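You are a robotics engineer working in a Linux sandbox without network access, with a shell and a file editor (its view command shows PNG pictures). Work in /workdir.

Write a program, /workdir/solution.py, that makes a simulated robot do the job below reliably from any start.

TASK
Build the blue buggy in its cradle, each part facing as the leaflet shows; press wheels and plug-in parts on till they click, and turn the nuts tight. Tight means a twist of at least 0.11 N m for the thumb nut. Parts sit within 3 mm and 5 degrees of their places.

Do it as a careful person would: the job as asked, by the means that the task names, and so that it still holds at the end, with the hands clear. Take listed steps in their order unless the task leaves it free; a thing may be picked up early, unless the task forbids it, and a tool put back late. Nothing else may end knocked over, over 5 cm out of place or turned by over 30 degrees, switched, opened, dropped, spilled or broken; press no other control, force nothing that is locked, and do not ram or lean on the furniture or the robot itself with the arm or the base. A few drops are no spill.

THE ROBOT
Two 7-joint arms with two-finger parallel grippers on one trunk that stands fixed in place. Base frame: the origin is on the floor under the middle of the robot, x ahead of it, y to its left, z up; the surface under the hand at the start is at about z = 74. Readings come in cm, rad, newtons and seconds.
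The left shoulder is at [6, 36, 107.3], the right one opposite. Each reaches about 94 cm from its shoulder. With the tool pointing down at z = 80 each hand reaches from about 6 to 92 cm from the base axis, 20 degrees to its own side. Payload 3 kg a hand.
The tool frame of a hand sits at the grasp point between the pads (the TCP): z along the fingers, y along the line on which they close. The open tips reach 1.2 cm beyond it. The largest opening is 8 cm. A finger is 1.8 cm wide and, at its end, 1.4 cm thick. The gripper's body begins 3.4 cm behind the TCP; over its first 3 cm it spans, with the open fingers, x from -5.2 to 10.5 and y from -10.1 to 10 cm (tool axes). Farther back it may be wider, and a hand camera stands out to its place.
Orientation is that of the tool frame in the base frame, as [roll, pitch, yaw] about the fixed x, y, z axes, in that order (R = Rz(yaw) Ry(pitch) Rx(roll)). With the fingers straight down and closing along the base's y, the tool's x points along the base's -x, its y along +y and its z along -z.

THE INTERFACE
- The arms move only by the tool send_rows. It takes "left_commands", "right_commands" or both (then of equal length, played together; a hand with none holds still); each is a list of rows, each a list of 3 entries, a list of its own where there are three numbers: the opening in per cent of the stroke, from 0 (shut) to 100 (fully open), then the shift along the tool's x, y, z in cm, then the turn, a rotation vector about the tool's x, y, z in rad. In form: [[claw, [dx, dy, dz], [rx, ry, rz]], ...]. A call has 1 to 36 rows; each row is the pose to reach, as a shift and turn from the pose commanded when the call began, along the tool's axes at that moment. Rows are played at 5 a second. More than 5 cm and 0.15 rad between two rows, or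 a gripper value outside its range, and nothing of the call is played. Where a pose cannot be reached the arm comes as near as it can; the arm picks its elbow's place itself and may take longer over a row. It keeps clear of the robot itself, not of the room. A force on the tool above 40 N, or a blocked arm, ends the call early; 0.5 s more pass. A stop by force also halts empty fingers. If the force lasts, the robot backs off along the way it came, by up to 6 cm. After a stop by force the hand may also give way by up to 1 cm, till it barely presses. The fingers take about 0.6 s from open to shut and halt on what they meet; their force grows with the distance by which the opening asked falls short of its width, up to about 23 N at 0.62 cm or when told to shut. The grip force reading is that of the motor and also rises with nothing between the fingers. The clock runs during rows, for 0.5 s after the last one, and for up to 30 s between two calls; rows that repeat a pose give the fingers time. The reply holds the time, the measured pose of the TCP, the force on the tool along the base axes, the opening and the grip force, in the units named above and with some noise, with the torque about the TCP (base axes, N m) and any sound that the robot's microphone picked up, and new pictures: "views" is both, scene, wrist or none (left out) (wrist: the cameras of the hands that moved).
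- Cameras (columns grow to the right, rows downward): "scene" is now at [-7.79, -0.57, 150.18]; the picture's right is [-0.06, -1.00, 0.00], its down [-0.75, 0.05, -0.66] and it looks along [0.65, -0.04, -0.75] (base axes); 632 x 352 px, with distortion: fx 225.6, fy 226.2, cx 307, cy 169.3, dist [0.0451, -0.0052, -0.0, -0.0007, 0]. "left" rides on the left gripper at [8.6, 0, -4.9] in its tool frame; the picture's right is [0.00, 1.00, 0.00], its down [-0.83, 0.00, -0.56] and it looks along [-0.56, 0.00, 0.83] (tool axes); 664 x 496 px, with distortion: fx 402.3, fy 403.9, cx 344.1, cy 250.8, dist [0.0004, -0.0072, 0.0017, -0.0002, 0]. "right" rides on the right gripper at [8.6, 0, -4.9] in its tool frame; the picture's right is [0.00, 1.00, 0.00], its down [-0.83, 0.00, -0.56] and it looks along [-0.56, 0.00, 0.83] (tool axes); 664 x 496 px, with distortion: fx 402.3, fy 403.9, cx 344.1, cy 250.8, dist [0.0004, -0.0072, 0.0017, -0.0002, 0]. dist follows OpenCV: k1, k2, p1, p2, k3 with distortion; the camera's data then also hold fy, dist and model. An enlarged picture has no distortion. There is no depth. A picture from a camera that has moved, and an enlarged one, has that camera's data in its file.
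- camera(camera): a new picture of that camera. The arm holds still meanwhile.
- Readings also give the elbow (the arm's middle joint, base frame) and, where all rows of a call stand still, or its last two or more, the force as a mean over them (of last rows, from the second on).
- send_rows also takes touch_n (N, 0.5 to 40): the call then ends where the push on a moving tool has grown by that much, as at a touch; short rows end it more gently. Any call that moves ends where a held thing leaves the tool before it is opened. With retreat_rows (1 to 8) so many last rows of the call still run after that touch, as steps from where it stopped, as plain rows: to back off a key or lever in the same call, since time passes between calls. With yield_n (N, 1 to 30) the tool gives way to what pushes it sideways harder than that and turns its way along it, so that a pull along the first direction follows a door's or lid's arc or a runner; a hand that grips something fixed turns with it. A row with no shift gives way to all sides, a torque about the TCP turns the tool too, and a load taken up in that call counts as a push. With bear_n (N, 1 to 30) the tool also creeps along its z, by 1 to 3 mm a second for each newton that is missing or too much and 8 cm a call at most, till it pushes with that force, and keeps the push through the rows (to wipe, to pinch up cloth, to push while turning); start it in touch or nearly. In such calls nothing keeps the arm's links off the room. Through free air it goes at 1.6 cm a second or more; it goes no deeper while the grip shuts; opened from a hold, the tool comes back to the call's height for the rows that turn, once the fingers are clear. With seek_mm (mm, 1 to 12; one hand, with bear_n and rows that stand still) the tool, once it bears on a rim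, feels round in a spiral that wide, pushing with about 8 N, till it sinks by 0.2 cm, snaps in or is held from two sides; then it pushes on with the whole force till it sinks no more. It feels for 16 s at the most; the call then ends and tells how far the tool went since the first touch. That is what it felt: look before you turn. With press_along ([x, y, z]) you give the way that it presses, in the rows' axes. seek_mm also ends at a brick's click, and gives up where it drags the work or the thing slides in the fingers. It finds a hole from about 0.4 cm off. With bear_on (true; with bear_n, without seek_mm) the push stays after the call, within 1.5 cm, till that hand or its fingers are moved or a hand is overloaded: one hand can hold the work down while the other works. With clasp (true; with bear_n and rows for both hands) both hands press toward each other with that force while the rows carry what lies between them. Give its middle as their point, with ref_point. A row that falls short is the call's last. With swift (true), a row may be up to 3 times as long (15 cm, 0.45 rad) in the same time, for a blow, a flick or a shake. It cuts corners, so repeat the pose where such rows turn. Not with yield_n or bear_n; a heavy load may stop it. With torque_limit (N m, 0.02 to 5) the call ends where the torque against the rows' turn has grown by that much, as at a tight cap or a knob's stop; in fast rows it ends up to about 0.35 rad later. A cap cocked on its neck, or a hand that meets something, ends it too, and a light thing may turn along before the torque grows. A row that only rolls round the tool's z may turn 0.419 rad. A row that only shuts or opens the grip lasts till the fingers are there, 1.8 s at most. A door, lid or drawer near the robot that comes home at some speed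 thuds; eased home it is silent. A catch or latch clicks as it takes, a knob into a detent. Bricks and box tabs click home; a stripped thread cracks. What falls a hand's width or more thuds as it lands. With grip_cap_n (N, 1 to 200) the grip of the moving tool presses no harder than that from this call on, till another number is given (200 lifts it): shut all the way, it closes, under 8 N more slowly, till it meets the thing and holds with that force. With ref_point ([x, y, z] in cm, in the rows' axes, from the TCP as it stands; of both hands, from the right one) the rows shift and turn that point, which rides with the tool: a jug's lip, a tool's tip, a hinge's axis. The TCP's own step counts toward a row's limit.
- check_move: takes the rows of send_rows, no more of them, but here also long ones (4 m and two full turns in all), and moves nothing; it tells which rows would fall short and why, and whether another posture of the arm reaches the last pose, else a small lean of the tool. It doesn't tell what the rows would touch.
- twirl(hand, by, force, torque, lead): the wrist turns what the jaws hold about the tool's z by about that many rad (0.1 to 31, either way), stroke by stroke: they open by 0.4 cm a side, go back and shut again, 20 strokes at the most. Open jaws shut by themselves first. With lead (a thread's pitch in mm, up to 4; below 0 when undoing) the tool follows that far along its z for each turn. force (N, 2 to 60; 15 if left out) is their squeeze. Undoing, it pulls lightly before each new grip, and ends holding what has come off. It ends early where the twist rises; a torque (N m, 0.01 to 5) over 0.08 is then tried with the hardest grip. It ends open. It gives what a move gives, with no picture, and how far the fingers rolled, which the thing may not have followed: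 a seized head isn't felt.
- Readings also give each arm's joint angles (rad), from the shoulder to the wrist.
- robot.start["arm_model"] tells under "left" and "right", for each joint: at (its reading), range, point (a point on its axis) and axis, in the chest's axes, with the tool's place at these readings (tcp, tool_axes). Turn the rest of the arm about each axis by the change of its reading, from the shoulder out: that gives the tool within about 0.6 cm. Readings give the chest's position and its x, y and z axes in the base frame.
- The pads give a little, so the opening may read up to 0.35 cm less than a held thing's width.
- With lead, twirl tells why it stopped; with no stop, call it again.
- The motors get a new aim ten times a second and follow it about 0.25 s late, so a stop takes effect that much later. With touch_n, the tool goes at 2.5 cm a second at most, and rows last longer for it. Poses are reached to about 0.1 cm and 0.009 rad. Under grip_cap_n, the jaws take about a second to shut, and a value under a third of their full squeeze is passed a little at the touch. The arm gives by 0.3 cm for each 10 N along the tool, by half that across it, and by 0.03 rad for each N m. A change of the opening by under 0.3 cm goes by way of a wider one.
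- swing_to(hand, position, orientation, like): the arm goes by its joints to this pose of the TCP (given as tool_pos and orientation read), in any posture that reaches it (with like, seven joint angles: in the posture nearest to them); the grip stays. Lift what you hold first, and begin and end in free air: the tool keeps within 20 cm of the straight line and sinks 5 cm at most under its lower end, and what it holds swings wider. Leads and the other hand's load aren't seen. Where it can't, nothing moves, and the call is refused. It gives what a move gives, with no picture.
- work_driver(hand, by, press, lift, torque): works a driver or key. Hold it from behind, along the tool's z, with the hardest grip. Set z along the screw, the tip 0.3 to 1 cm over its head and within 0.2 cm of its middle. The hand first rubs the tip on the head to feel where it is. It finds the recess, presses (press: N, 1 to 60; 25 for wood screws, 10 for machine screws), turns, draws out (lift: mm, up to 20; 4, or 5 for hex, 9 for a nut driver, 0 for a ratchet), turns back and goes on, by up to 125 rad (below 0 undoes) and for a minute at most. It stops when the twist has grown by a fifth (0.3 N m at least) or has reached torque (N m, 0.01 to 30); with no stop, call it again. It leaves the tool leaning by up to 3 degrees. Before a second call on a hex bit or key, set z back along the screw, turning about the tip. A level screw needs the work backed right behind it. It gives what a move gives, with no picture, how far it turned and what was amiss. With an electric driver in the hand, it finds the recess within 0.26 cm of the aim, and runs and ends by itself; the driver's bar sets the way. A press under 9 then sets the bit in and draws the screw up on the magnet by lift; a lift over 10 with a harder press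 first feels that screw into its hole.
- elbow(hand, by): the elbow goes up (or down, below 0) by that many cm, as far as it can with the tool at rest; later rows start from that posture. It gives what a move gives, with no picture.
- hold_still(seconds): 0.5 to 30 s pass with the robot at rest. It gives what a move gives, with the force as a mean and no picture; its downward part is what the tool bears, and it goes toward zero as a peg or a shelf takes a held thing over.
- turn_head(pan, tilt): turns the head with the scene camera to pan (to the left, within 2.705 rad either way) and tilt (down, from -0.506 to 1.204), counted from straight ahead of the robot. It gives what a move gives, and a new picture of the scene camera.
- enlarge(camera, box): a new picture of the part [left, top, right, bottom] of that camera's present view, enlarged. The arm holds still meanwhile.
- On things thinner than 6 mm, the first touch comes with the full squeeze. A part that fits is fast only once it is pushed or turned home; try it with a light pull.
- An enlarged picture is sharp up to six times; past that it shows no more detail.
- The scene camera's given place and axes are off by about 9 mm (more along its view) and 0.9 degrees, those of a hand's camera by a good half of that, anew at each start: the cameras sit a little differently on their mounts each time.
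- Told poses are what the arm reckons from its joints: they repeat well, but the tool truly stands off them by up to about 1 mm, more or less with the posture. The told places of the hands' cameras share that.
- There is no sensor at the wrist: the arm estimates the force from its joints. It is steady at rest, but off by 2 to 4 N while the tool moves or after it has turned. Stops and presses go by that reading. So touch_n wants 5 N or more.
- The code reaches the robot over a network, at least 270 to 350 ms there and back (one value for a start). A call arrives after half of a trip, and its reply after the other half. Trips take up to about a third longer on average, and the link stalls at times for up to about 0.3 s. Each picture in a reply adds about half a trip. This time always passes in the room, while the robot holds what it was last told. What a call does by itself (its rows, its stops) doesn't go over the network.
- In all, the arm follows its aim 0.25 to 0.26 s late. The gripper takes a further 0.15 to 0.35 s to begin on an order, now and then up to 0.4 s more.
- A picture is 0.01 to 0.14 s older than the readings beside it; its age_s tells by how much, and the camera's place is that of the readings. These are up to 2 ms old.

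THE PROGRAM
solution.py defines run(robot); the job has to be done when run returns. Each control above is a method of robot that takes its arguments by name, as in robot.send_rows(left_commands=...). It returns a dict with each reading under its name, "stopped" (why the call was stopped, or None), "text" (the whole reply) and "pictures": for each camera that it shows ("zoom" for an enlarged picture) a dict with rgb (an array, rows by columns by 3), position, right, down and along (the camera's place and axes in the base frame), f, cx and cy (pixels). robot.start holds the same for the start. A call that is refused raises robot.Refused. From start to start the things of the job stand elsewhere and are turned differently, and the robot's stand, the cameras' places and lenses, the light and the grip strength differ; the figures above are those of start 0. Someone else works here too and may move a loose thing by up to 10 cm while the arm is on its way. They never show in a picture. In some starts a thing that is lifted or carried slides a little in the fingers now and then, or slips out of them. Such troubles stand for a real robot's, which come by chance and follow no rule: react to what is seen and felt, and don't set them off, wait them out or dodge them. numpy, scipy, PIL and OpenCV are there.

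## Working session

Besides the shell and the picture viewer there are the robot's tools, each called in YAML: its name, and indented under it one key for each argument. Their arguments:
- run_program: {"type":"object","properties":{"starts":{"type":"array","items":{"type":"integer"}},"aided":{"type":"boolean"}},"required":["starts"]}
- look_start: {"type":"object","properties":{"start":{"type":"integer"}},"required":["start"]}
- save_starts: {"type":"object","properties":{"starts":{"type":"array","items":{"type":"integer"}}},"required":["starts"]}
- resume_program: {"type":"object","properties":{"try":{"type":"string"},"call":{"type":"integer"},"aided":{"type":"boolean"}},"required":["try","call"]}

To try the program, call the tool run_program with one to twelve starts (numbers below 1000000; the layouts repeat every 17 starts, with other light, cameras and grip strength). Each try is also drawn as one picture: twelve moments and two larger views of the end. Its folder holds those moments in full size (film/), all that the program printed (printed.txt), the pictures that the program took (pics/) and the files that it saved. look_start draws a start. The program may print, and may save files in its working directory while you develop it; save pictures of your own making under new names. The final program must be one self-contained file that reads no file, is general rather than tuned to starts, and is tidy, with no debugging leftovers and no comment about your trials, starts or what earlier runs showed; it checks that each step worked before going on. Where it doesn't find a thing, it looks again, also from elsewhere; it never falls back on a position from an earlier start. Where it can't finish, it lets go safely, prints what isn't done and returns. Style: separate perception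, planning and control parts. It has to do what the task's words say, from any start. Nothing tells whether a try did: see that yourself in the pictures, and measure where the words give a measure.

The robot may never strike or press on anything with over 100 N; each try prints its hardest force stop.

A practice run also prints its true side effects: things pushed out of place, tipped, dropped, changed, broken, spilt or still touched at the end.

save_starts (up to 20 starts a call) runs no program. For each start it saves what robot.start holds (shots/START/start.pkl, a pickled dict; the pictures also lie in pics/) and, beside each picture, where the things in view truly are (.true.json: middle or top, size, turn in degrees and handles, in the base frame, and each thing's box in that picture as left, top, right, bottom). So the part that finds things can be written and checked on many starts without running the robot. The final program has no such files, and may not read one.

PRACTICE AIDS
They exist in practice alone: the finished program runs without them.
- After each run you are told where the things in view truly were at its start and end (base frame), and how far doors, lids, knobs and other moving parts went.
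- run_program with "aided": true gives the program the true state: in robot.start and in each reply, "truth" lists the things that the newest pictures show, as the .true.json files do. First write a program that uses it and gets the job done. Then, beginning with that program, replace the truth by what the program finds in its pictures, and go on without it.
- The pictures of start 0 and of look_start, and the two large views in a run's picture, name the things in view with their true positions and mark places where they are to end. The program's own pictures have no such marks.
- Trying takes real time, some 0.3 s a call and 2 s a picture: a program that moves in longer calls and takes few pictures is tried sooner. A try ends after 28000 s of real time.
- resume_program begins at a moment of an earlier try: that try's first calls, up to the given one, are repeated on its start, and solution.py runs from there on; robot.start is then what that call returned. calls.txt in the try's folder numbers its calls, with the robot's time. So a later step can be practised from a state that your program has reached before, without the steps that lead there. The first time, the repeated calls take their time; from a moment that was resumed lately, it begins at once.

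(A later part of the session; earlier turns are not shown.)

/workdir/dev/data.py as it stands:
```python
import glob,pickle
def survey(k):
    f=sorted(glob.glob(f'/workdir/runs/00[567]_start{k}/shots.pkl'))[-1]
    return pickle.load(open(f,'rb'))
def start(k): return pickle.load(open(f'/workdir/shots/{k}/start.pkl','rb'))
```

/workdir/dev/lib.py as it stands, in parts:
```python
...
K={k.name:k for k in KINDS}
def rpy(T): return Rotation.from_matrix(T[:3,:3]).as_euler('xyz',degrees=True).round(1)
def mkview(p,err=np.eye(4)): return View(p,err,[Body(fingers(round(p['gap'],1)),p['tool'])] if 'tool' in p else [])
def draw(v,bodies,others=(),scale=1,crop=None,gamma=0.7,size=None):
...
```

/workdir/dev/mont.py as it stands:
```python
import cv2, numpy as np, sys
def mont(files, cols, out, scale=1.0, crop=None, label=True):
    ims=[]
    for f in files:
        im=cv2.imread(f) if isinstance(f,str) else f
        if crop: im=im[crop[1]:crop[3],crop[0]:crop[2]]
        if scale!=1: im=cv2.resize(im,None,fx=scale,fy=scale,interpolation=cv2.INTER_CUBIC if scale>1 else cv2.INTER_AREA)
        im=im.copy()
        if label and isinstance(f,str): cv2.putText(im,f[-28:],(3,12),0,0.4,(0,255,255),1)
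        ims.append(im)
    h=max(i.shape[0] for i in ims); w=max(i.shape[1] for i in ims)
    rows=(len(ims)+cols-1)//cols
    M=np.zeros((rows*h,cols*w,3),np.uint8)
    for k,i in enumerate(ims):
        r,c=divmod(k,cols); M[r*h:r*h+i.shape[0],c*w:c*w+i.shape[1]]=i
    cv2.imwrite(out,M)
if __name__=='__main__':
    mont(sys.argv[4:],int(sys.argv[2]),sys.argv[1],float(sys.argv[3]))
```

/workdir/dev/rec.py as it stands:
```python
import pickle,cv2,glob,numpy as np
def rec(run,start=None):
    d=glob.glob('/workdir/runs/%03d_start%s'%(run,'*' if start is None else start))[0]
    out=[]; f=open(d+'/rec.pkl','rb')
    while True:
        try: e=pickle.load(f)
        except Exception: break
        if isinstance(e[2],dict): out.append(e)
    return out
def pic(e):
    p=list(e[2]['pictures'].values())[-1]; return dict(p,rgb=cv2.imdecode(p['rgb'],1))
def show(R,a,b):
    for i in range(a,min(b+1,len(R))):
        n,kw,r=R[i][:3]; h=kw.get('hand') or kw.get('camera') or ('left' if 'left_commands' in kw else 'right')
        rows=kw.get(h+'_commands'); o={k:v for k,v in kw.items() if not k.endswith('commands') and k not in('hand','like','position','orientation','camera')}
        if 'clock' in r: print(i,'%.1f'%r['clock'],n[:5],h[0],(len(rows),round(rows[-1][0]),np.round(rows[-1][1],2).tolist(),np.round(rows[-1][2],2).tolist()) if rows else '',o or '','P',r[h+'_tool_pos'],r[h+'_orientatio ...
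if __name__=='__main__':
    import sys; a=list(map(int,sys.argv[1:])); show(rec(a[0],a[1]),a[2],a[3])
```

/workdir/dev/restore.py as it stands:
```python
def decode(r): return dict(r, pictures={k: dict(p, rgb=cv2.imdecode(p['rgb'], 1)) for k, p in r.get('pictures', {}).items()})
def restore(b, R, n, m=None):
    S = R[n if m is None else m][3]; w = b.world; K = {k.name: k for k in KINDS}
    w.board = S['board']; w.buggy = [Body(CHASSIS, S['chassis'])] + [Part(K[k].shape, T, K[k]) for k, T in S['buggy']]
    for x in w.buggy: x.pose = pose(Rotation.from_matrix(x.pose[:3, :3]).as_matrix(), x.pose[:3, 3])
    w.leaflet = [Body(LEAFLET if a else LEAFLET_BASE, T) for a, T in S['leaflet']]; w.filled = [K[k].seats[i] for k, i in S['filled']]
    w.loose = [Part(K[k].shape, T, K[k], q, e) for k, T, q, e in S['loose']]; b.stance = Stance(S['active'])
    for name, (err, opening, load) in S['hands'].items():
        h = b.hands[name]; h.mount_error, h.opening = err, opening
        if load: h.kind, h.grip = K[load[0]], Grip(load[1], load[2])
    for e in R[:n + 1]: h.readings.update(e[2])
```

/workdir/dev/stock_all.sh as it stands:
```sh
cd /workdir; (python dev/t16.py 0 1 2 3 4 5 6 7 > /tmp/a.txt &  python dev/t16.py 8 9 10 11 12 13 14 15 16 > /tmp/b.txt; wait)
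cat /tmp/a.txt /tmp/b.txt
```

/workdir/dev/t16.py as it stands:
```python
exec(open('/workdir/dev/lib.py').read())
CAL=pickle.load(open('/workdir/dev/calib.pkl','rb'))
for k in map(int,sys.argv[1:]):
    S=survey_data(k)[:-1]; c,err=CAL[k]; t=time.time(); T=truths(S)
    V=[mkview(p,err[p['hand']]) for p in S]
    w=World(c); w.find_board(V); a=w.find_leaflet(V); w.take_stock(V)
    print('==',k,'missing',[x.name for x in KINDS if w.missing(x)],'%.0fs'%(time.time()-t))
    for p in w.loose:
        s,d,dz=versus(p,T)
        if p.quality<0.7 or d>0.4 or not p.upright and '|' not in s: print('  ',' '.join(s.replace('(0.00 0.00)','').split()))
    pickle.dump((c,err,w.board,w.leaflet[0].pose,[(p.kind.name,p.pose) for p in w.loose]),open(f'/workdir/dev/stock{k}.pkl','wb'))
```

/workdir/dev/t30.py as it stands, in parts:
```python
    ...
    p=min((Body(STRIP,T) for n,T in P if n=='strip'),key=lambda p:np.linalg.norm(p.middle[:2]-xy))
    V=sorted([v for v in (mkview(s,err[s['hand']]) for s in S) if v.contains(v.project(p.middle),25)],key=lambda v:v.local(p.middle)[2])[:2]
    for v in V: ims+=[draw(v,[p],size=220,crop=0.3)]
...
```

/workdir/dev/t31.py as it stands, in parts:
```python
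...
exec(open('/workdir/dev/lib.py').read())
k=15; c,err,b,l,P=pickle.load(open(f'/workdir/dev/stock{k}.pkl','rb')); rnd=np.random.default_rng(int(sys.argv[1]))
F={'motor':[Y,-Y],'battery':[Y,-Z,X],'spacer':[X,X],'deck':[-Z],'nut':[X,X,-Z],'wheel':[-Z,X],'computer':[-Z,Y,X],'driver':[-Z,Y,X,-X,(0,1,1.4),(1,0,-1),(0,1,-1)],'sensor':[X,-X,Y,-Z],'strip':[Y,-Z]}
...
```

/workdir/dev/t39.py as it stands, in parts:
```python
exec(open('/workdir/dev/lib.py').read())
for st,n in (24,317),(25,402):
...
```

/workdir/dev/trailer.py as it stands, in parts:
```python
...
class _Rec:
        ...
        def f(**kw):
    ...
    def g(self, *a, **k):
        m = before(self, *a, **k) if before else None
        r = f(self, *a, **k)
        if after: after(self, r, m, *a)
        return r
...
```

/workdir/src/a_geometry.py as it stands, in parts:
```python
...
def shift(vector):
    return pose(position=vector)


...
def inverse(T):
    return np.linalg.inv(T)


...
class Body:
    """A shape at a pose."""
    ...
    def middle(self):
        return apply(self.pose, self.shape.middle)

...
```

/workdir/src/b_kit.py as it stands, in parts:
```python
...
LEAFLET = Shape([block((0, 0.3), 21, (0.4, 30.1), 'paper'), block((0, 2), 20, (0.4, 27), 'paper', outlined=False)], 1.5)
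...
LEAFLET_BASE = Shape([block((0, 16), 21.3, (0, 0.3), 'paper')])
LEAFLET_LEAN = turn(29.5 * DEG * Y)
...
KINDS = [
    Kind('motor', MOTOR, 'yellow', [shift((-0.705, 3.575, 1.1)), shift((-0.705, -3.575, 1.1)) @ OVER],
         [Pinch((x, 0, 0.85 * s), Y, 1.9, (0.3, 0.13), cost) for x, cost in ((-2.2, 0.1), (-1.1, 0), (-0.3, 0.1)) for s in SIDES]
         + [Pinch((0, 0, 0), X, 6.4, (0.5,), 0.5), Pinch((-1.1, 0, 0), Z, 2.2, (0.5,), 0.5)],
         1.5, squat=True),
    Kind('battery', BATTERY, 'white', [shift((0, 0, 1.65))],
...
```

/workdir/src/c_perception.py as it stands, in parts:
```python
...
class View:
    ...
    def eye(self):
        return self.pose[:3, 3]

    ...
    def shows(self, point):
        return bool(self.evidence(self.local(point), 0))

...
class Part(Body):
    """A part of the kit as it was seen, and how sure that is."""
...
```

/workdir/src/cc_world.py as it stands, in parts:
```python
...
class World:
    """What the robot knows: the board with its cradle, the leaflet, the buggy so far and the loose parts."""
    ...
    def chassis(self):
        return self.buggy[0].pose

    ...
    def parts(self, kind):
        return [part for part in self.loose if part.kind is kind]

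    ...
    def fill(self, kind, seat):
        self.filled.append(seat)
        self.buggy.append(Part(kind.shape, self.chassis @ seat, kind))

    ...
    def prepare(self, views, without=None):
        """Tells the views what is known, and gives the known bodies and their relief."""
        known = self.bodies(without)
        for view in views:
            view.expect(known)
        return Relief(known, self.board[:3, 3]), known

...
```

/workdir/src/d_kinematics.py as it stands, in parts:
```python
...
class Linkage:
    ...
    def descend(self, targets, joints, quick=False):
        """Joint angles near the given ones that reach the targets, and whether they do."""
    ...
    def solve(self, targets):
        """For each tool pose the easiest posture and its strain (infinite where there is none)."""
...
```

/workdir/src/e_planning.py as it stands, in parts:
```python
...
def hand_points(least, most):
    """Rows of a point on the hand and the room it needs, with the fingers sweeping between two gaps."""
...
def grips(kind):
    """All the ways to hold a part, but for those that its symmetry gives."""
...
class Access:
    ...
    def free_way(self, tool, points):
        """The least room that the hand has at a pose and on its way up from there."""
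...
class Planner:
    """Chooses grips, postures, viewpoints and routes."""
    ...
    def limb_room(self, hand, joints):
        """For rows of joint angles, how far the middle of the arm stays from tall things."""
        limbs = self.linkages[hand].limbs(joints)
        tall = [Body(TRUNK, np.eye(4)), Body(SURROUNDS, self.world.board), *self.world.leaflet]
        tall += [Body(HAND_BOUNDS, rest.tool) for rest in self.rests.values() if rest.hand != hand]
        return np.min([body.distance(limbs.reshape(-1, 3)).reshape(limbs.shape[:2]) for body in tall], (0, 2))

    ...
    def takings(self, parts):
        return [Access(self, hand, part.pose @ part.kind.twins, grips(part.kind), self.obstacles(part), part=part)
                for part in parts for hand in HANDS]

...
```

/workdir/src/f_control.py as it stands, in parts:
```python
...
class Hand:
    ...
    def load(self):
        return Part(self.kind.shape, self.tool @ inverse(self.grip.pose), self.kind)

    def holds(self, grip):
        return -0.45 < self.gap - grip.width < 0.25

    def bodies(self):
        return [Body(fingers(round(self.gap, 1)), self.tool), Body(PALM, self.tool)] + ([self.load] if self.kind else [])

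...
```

```bash
cd /workdir && time sh dev/stock_all.sh 2>&1 | cut -c1-170 | tail -70
```

```text
== 0 missing [] 33s
   strip [60.5 40.2 74.7] tilt 0 yaw -76 q 0.66
== 1 missing [] 25s
== 2 missing [] 28s
   strip [28.9 41.2 75.9] tilt 37 yaw -117 q 0.84
== 3 missing [] 25s
   sensor [ 47.6 -39.7 74.8] tilt 90 yaw 57 q 0.79
== 4 missing [] 32s
   spacer [57. 9.2 77.7] tilt 180 yaw -44 q 0.67 | d 0.12 dz 0.05 tilt 0
== 5 missing [] 28s
   sensor [26.3 -2.2 76.2] tilt 51 yaw 88 q 0.83
== 6 missing [] 30s
== 7 missing [] 40s
   strip [41.6 44.4 74.9] tilt 0 yaw 98 q 0.68
== 8 missing [] 26s
   sensor [ 61.4 -41. 74.8] tilt 90 yaw 137 q 0.96
== 9 missing [] 27s
   sensor [ 78.2 -15.7 74.8] tilt 90 yaw 153 q 0.96
== 10 missing [] 31s
   sensor [ 41.1 -26.7 74.8] tilt 90 yaw 111 q 0.83
== 11 missing [] 26s
== 12 missing [] 28s
== 13 missing [] 37s
   sensor [ 50.9 -48.1 74.8] tilt 90 yaw 73 q 0.70
   spacer [39.3 16.1 77.7] tilt 180 yaw -145 q 0.64 | d 0.15 dz 0.03 tilt 0
== 14 missing [] 29s
== 15 missing [] 30s
== 16 missing [] 33s
   strip [66.5 30.1 74.5] tilt 90 yaw -93 q 0.94
   strip [51.9 46.5 74.8] tilt 0 yaw -110 q 0.68
real	4m28.651s
user	8m24.803s
sys	0m0.437s
```

```bash
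cd /workdir && time (python dev/t22.py 5 0 1 2 3 4 5 6 7 > /tmp/a.txt 2>&1 & python dev/t22.py 5 8 9 10 11 12 13 14 15 16 > /tmp/b.txt 2>&1; wait); cat /tmp/a.txt /tmp/b.txt | cut -c1-190
```

```text
0 strip [11.  2. -2.] | l lean  0 w1.2+1.4 c0.8+0.6 | l lean  0 w1.2+0.9 c0.2+0.6 SPOT  4.3s
0 18s
1 computer [-18. -19.  -2.] | l lean 22 w6.6+1.4 c1.3+0.6 | r lean  0 w4.2+0.9 c0.0+0.0 [1. 0.] HANDOVER 1.0 3.3s
1 18s
2 nut [-7. 36. -4.] | l lean 11 w2.0+1.4 c0.8+0.2 | l lean 11 w2.0+0.9 c0.0+0.2 SPOT  4.0s
2 wheel [-12.  -5.  -2.] | r lean 11 w5.8+1.4 c0.7+0.2 | r lean 11 w5.8+0.9 c0.1+0.2 SPOT  5.0s
2 strip [-14.  35.  -3.] | l lean 48 w1.2+1.4 c1.4+0.0 | l lean 11 w1.2+0.9 c0.1+0.0 SPOT  8.2s
2 33s
3 sensor [  5. -36.  -4.] | r lean  0 w4.4+1.4 c1.3+0.2 | r lean  0 w4.4+0.9 c0.5+0.2 SPOT  5.4s
3 sensor [  6. -17.  -2.] | l lean 45 w4.4+1.4 c1.9+0.5 | r lean 23 w1.5+0.9 c0.2+1.1 [-5.7  0. ] HANDOVER 0.9 2.0s
3 strip [ 2.  8. -2.] | r lean 45 w1.2+1.4 c1.3+0.8 | r lean 45 w1.2+0.9 c1.1+0.8 SPOT  10.4s
3 30s
4 nut [-15.  29.  -2.] | l lean 34 w2.0+1.4 c1.1+0.5 | l lean 34 w2.0+0.9 c0.5+0.5 SPOT  7.4s
4 nut [-14.  33.  -2.] | l lean 34 w2.0+1.4 c1.1+0.5 | l lean 34 w2.0+0.9 c0.5+0.5 SPOT  3.3s
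4 26s
5 deck [  8. -13.  -1.] | r lean  0 w3.8+1.4 c0.0+0.6 | r lean  0 w3.8+0.9 c0.0+0.6 SPOT  0.3s
5 nut [-14.  24.  -2.] | l lean 23 w2.0+1.4 c0.8+0.5 | l lean 23 w2.0+0.9 c0.2+0.5 SPOT  2.8s
5 17s
6 nut [23. 25. -4.] | l lean 11 w2.0+1.4 c0.5+0.2 | l lean 11 w2.0+0.9 c0.2+0.2 SPOT  4.1s
6 strip [-9.  3. -2.] | l lean 56 w5.6+1.4 c3.1+0.3 | l lean 56 w5.6+0.5 c2.0+0.3 [0.  4.2]  1.4s
6 20s
7 driver [  2. -41.  -3.] | l lean 34 w3.4+1.4 c1.3+0.5 | r lean 23 w1.6+0.9 c0.2+0.2 [0.6 0. ] HANDOVER 1.2 0.8s
7 strip [-6. 38. -4.] | l lean 11 w1.2+1.4 c0.6+0.0 | l lean 11 w1.2+0.9 c0.1+0.0 SPOT  7.2s
7 21s
8 nut [-17.  19.  -3.] | l lean 45 w2.0+1.4 c2.2+0.5 | l lean 23 w2.0+0.9 c1.3+0.5 SPOT  10.3s
8 nut NO PLAN [(array([31.59,  6.69, 74.95]), array([ 90. ,   0. , -89.5]))] 28.5s
8 sensor [ 13. -37.  -4.] | r lean 11 w4.4+1.4 c0.1+0.2 | l lean 45 w1.5+0.9 c0.6+1.1 [-5.7  0. ] HANDOVER 1.0 2.2s
8 55s
9 driver [-14.  -9.  -1.] | r lean  0 w1.6+1.4 c0.0+0.0 | r lean  0 w1.6+0.9 c0.0+0.0 SPOT  16.4s
9 wheel [-1. 37. -4.] | l lean  0 w5.8+1.4 c0.1+0.0 | l lean  0 w5.8+0.9 c0.0+0.0 SPOT  16.4s
9 nut [22. 25. -4.] | l lean 11 w2.0+1.4 c0.5+0.2 | l lean 11 w2.0+0.9 c0.1+0.2 SPOT  6.7s
9 nut [11. -2. -2.] | l lean 22 w2.0+1.4 c0.5+0.2 | l lean 23 w2.0+0.9 c0.6+0.2 SPOT  2.8s
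9 sensor NO PLAN [(array([ 78.22, -15.65,  74.79]), array([ 83.3, -90. , 153.2]))] 8.3s
9 67s
10 battery [ 5. 38. -3.] | l lean 11 w3.3+1.4 c0.0+0.3 | r lean  0 w2.4+0.9 c0.2+0.3 [0. 0.] HANDOVER 0.8 1.4s
10 spacer [-17.  20.  -4.] | r lean 23 w1.2+1.4 c2.8+0.5 | r lean 67 w1.2+0.9 c2.2+0.5 [-5.8  3.6]  6.2s
10 sensor [-12. -38.  -4.] | r lean 23 w4.4+1.4 c1.5+0.5 | r lean 68 w4.4+0.9 c2.4+0.5 SPOT  1.4s
10 21s
11 wheel [-13.   3.  -2.] | l lean 56 w5.8+1.4 c3.3+0.5 | l lean 34 w5.8+0.9 c1.3+0.5 [-2.81  4.9 ]  1.9s
11 12s
12 strip [-14.   7.  -2.] | l lean  0 w1.2+1.4 c0.1+0.0 | l lean  0 w1.2+0.9 c0.0+0.0 SPOT  2.0s
12 15s
13 nut [-17.  28.  -4.] | l lean 23 w2.0+1.4 c0.7+0.5 | l lean 23 w2.0+0.9 c0.2+0.5 SPOT  2.3s
13 wheel [-15. -27.  -2.] | l lean 34 w5.8+1.4 c3.0+0.5 | l lean 58 w5.8+0.9 c2.2+0.5 [-2.81 -4.9 ]  1.5s
13 sensor [  8. -39.  -4.] | r lean  0 w4.4+1.4 c0.9+0.2 | r lean  0 w4.4+0.9 c0.6+0.2 SPOT  5.0s
13 sensor [  6. -17.  -2.] | l lean 22 w4.4+1.4 c1.5+0.5 | r lean 34 w1.5+0.9 c0.4+1.1 [-5.7  0. ] HANDOVER 0.8 1.8s
13 23s
14 nut [11.  5. -2.] | l lean 22 w2.0+1.4 c0.2+0.5 | l lean 23 w2.0+0.9 c0.5+0.5 SPOT  5.4s
14 nut [-8. 34. -2.] | l lean 22 w2.0+1.4 c0.5+0.5 | l lean 23 w2.0+0.9 c0.5+0.5 SPOT  3.1s
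14 driver NO PLAN [(array([ 42.15, -30.71,  75.38]), array([ -36.2,    0.7, -102.9]))] 17.5s
14 41s
15 nut [-7.  8. -2.] | r lean 22 w2.0+1.4 c0.4+0.5 | r lean 23 w2.0+0.9 c0.4+0.5 SPOT  3.7s
15 strip [18. 37. -4.] | l lean  0 w1.2+1.4 c0.1+0.0 | l lean  0 w1.2+0.9 c0.0+0.0 SPOT  8.4s
15 25s
16 spacer NO PLAN [(array([31.18, 36.81, 74.61]), array([90. , -0. , 46.1]))] 18.8s
16 strip [19. 24. -4.] | l lean 22 w5.6+1.4 c2.3+0.8 | l lean  1 w5.6+0.9 c0.8+0.8 SPOT  14.7s
16 strip [ 6. 17. -2.] | l lean 34 w5.6+1.4 c3.1+0.8 | l lean 34 w5.6+0.9 c2.7+0.8 SPOT  4.3s
16 56s
real	5m14.853s
user	8m12.337s
sys	0m0.343s
```

```bash
cd /workdir && cat > dev/t40.py <<'EOF'
"why no plan: layout kind x y"
exec(open('/workdir/dev/lib.py').read())
def setup(k,name,xy=None):
    c,err,b,l,P=pickle.load(open(f'/workdir/dev/stock{k}.pkl','rb')); kind=K[name]; i=KINDS.index(kind)
    w=World(c); w.leaflet=[Body(LEAFLET,l),Body(LEAFLET_BASE,l@inverse(LEAFLET_LEAN))]
    for kk in KINDS[:i]:
        for s in kk.seats: w.fill(kk,s)
    w.loose=[Part(K[n].shape,T,K[n]) for n,T in P if KINDS.index(K[n])>=i]
    p=min(w.parts(kind),key=lambda p:np.linalg.norm(p.middle[:2]-xy) if xy else 0)
    w.loose=[q for q in w.loose if q.kind is not kind or q is p]
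    return w,Planner(start_data(k),w),p
def why(w,pl,p):
    print(p.kind.name,p.middle,rpy(p.pose),'chassis',w.chassis[:3,3],'near',[(q.kind.name,(q.middle-p.middle).round(1)) for q in w.loose if q is not p and np.linalg.norm(q.middle-p.middle)<10])
    for a in pl.takings([p]):
        idx=np.argwhere(np.isfinite(a.costs)); T=a.tools[tuple(idx.T)]; L=pl.linkages[a.hand]
        j,s=L.solve(T); lr=pl.limb_room(a.hand,j); up=L.descend(shift(6*Z)@T,j,quick=True)[1]
        fr=np.array([a.free_way(t,hand_points(a.holds[i].width+.1,min(8,a.holds[i].width+.7))) for t,(i,_) in zip(T,idx)])
        ok=np.isfinite(s); f=fr>1
        print(' ',a.hand,'n',len(T),'free',f.sum(),'ik',(ok&f).sum(),'limb',(ok&f&(lr>=8)).sum(),'up',(ok&f&(lr>=8)&up).sum(), '| without free: ',(ok&(lr>=8)&up).sum(),'best free',fr[ok&(lr>=8)&up].max(initial=-9), 'best limb',lr[ok&f].max(initial=-9))
if __name__=='__main__':
  for a in sys.argv[1:]:
    a=a.split(','); why(*setup(int(a[0]),a[1],[float(x) for x in a[2:]]))
EOF
python dev/t40.py 8,nut,31.6,6.7 9,sensor 14,driver 16,spacer,31,37; python - <<'EOF'
exec(open('/workdir/dev/lib.py').read())
for k in KINDS: print(k.name,len(grips(k)),{w:sum(g.width==w for g in grips(k)) for w in {g.width for g in grips(k)}})
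EOF
```

```text
nut [31.59  6.69 74.95] [ 90.    0.  -89.5] chassis [48.06 -3.95 78.41] near [('wheel', array([ 3.6, -8.4,  1.5]))]
  left n 590 free 63 ik 51 limb 35 up 35 | without free:  354 best free 4.0 best limb 22.576635535239156
  right n 590 free 63 ik 51 limb 35 up 35 | without free:  367 best free 4.0 best limb 16.394796849728653
sensor [ 78.22 -15.65  74.79] [ 83.3 -90.  153.2] chassis [57.98 11.03 78.37] near []
  left n 92 free 0 ik 0 limb 0 up 0 | without free:  0 best free -9 best limb -9.0
  right n 92 free 0 ik 0 limb 0 up 0 | without free:  46 best free 1 best limb -9.0
driver [ 42.15 -30.71  75.38] [ -36.2    0.7 -102.9] chassis [43.08  5.93 78.43] near [('sensor', array([6.7, 0.7, 0.2]))]
  left n 152 free 0 ik 0 limb 0 up 0 | without free:  67 best free 1 best limb -9.0
  right n 152 free 0 ik 0 limb 0 up 0 | without free:  106 best free 1 best limb -9.0
spacer [31.18 36.81 74.61] [90.  -0.  46.1] chassis [48.    5.95 78.38] near [('wheel', array([5.6, 7.3, 0.1]))]
  left n 920 free 8 ik 4 limb 4 up 0 | without free:  362 best free 1.0 best limb 28.418459051414587
  right n 920 free 8 ik 1 limb 0 up 0 | without free:  298 best free 1.0 best limb 6.493497248156292
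motor 706 {1.9: 444, 2.2: 118, 6.4: 144}
battery 474 {2.4: 370, 3.3: 104}
spacer 104 {1.2: 104}
deck 52 {1.4: 50, 3.8: 2}
nut 136 {2: 136}
wheel 104 {5.8: 104}
computer 352 {4.2: 208, 6.6: 144}
driver 330 {1.6: 40, 3.4: 144, 4.4: 144, 1.16: 2}
sensor 266 {1.5: 58, 4.4: 208}
strip 340 {1.16: 268, 5.6: 72}
```

```bash
cd /workdir && cat dev/data.py | head -30; cat > dev/t41.py <<'EOF'
"pictures of a part in the survey data: layout,kind,x,y"
__name__='x'; exec(open('/workdir/dev/t40.py').read())
ims=[]
for a in sys.argv[1:]:
    a=a.split(','); k=int(a[0]); w,pl,p=setup(k,a[1],[float(x) for x in a[2:]]); err=pickle.load(open(f'/workdir/dev/stock{k}.pkl','rb'))[1]
    S=survey_data(k); S=S if isinstance(S,list) else S[0]
    vs=[mkview(s,err[s['cam']] if 'cam' in s and s['cam'] in err else np.eye(4)) for s in S if 'tool' in s]
    vs=sorted([v for v in vs if v.shows(p.middle)],key=lambda v:np.linalg.norm(v.eye-p.middle))[:4]
    ims+=[draw(v,[p],w.bodies(p),size=300,crop=4) for v in vs]+[np.zeros((300,300,3),np.uint8)]*(4-len(vs))
cv2.imwrite('/workdir/dev/v.png',np.vstack([np.hstack(ims[i:i+4]) for i in range(0,len(ims),4)]))
EOF
cat dev/t16.py
```

```text
import glob,pickle
def survey(k):
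    f=sorted(glob.glob(f'/workdir/runs/00[567]_start{k}/shots.pkl'))[-1]
    return pickle.load(open(f,'rb'))
def start(k): return pickle.load(open(f'/workdir/shots/{k}/start.pkl','rb'))
exec(open('/workdir/dev/lib.py').read())
CAL=pickle.load(open('/workdir/dev/calib.pkl','rb'))
for k in map(int,sys.argv[1:]):
    S=survey_data(k)[:-1]; c,err=CAL[k]; t=time.time(); T=truths(S)
    V=[mkview(p,err[p['hand']]) for p in S]
    w=World(c); w.find_board(V); a=w.find_leaflet(V); w.take_stock(V)
    print('==',k,'missing',[x.name for x in KINDS if w.missing(x)],'%.0fs'%(time.time()-t))
    for p in w.loose:
        s,d,dz=versus(p,T)
        if p.quality<0.7 or d>0.4 or not p.upright and '|' not in s: print('  ',' '.join(s.replace('(0.00 0.00)','').split()))
    pickle.dump((c,err,w.board,w.leaflet[0].pose,[(p.kind.name,p.pose) for p in w.loose]),open(f'/workdir/dev/stock{k}.pkl','wb'))
```

```bash
cd /workdir && python - <<'EOF'
s=open('dev/t41.py').read()
s=s.replace("S=survey_data(k); S=S if isinstance(S,list) else S[0]","S=survey_data(k)[:-1]").replace("err[s['cam']] if 'cam' in s and s['cam'] in err else np.eye(4)","err[s['hand']]")
open('dev/t41.py','w').write(s)
EOF
rm -f dev/v.png; python dev/t41.py 8,nut,31.6,6.7 9,sensor 14,driver 16,spacer,31,37
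```

```text
Traceback (most recent call last):
  File "/workdir/dev/t41.py", line 8, in <module>
    vs=sorted([v for v in vs if v.shows(p.middle)],key=lambda v:np.linalg.norm(v.eye-p.middle))[:4]
                                ~~~~~~~^^^^^^^^^^
  File "/workdir/src/c_perception.py", line 168, in shows
    return bool(self.evidence(self.local(point), 0))
                ~~~~~~~~~~~~~^^^^^^^^^^^^^^^^^^^^^^
  File "/workdir/src/c_perception.py", line 163, in evidence
    ours, theirs = likelihoods()[self.tints[v, u], paints], self.backdrop[v, u]
                                 ~~~~~~~~~~^^^^^^
TypeError: 'NoneType' object is not subscriptable
```

View /workdir/dev/v.png

```text
The path /workdir/dev/v.png does not exist. Please provide a valid path.
```

```bash
cd /workdir && python - <<'EOF'
s=open('dev/t41.py').read()
s=s.replace("    vs=sorted(","    w.prepare(vs)\n    vs=sorted(")
open('dev/t41.py','w').write(s)
EOF
rm -f dev/v.png; python dev/t41.py 8,nut,31.6,6.7 9,sensor 14,driver 16,spacer,31,37
```

```text
(no output)
```

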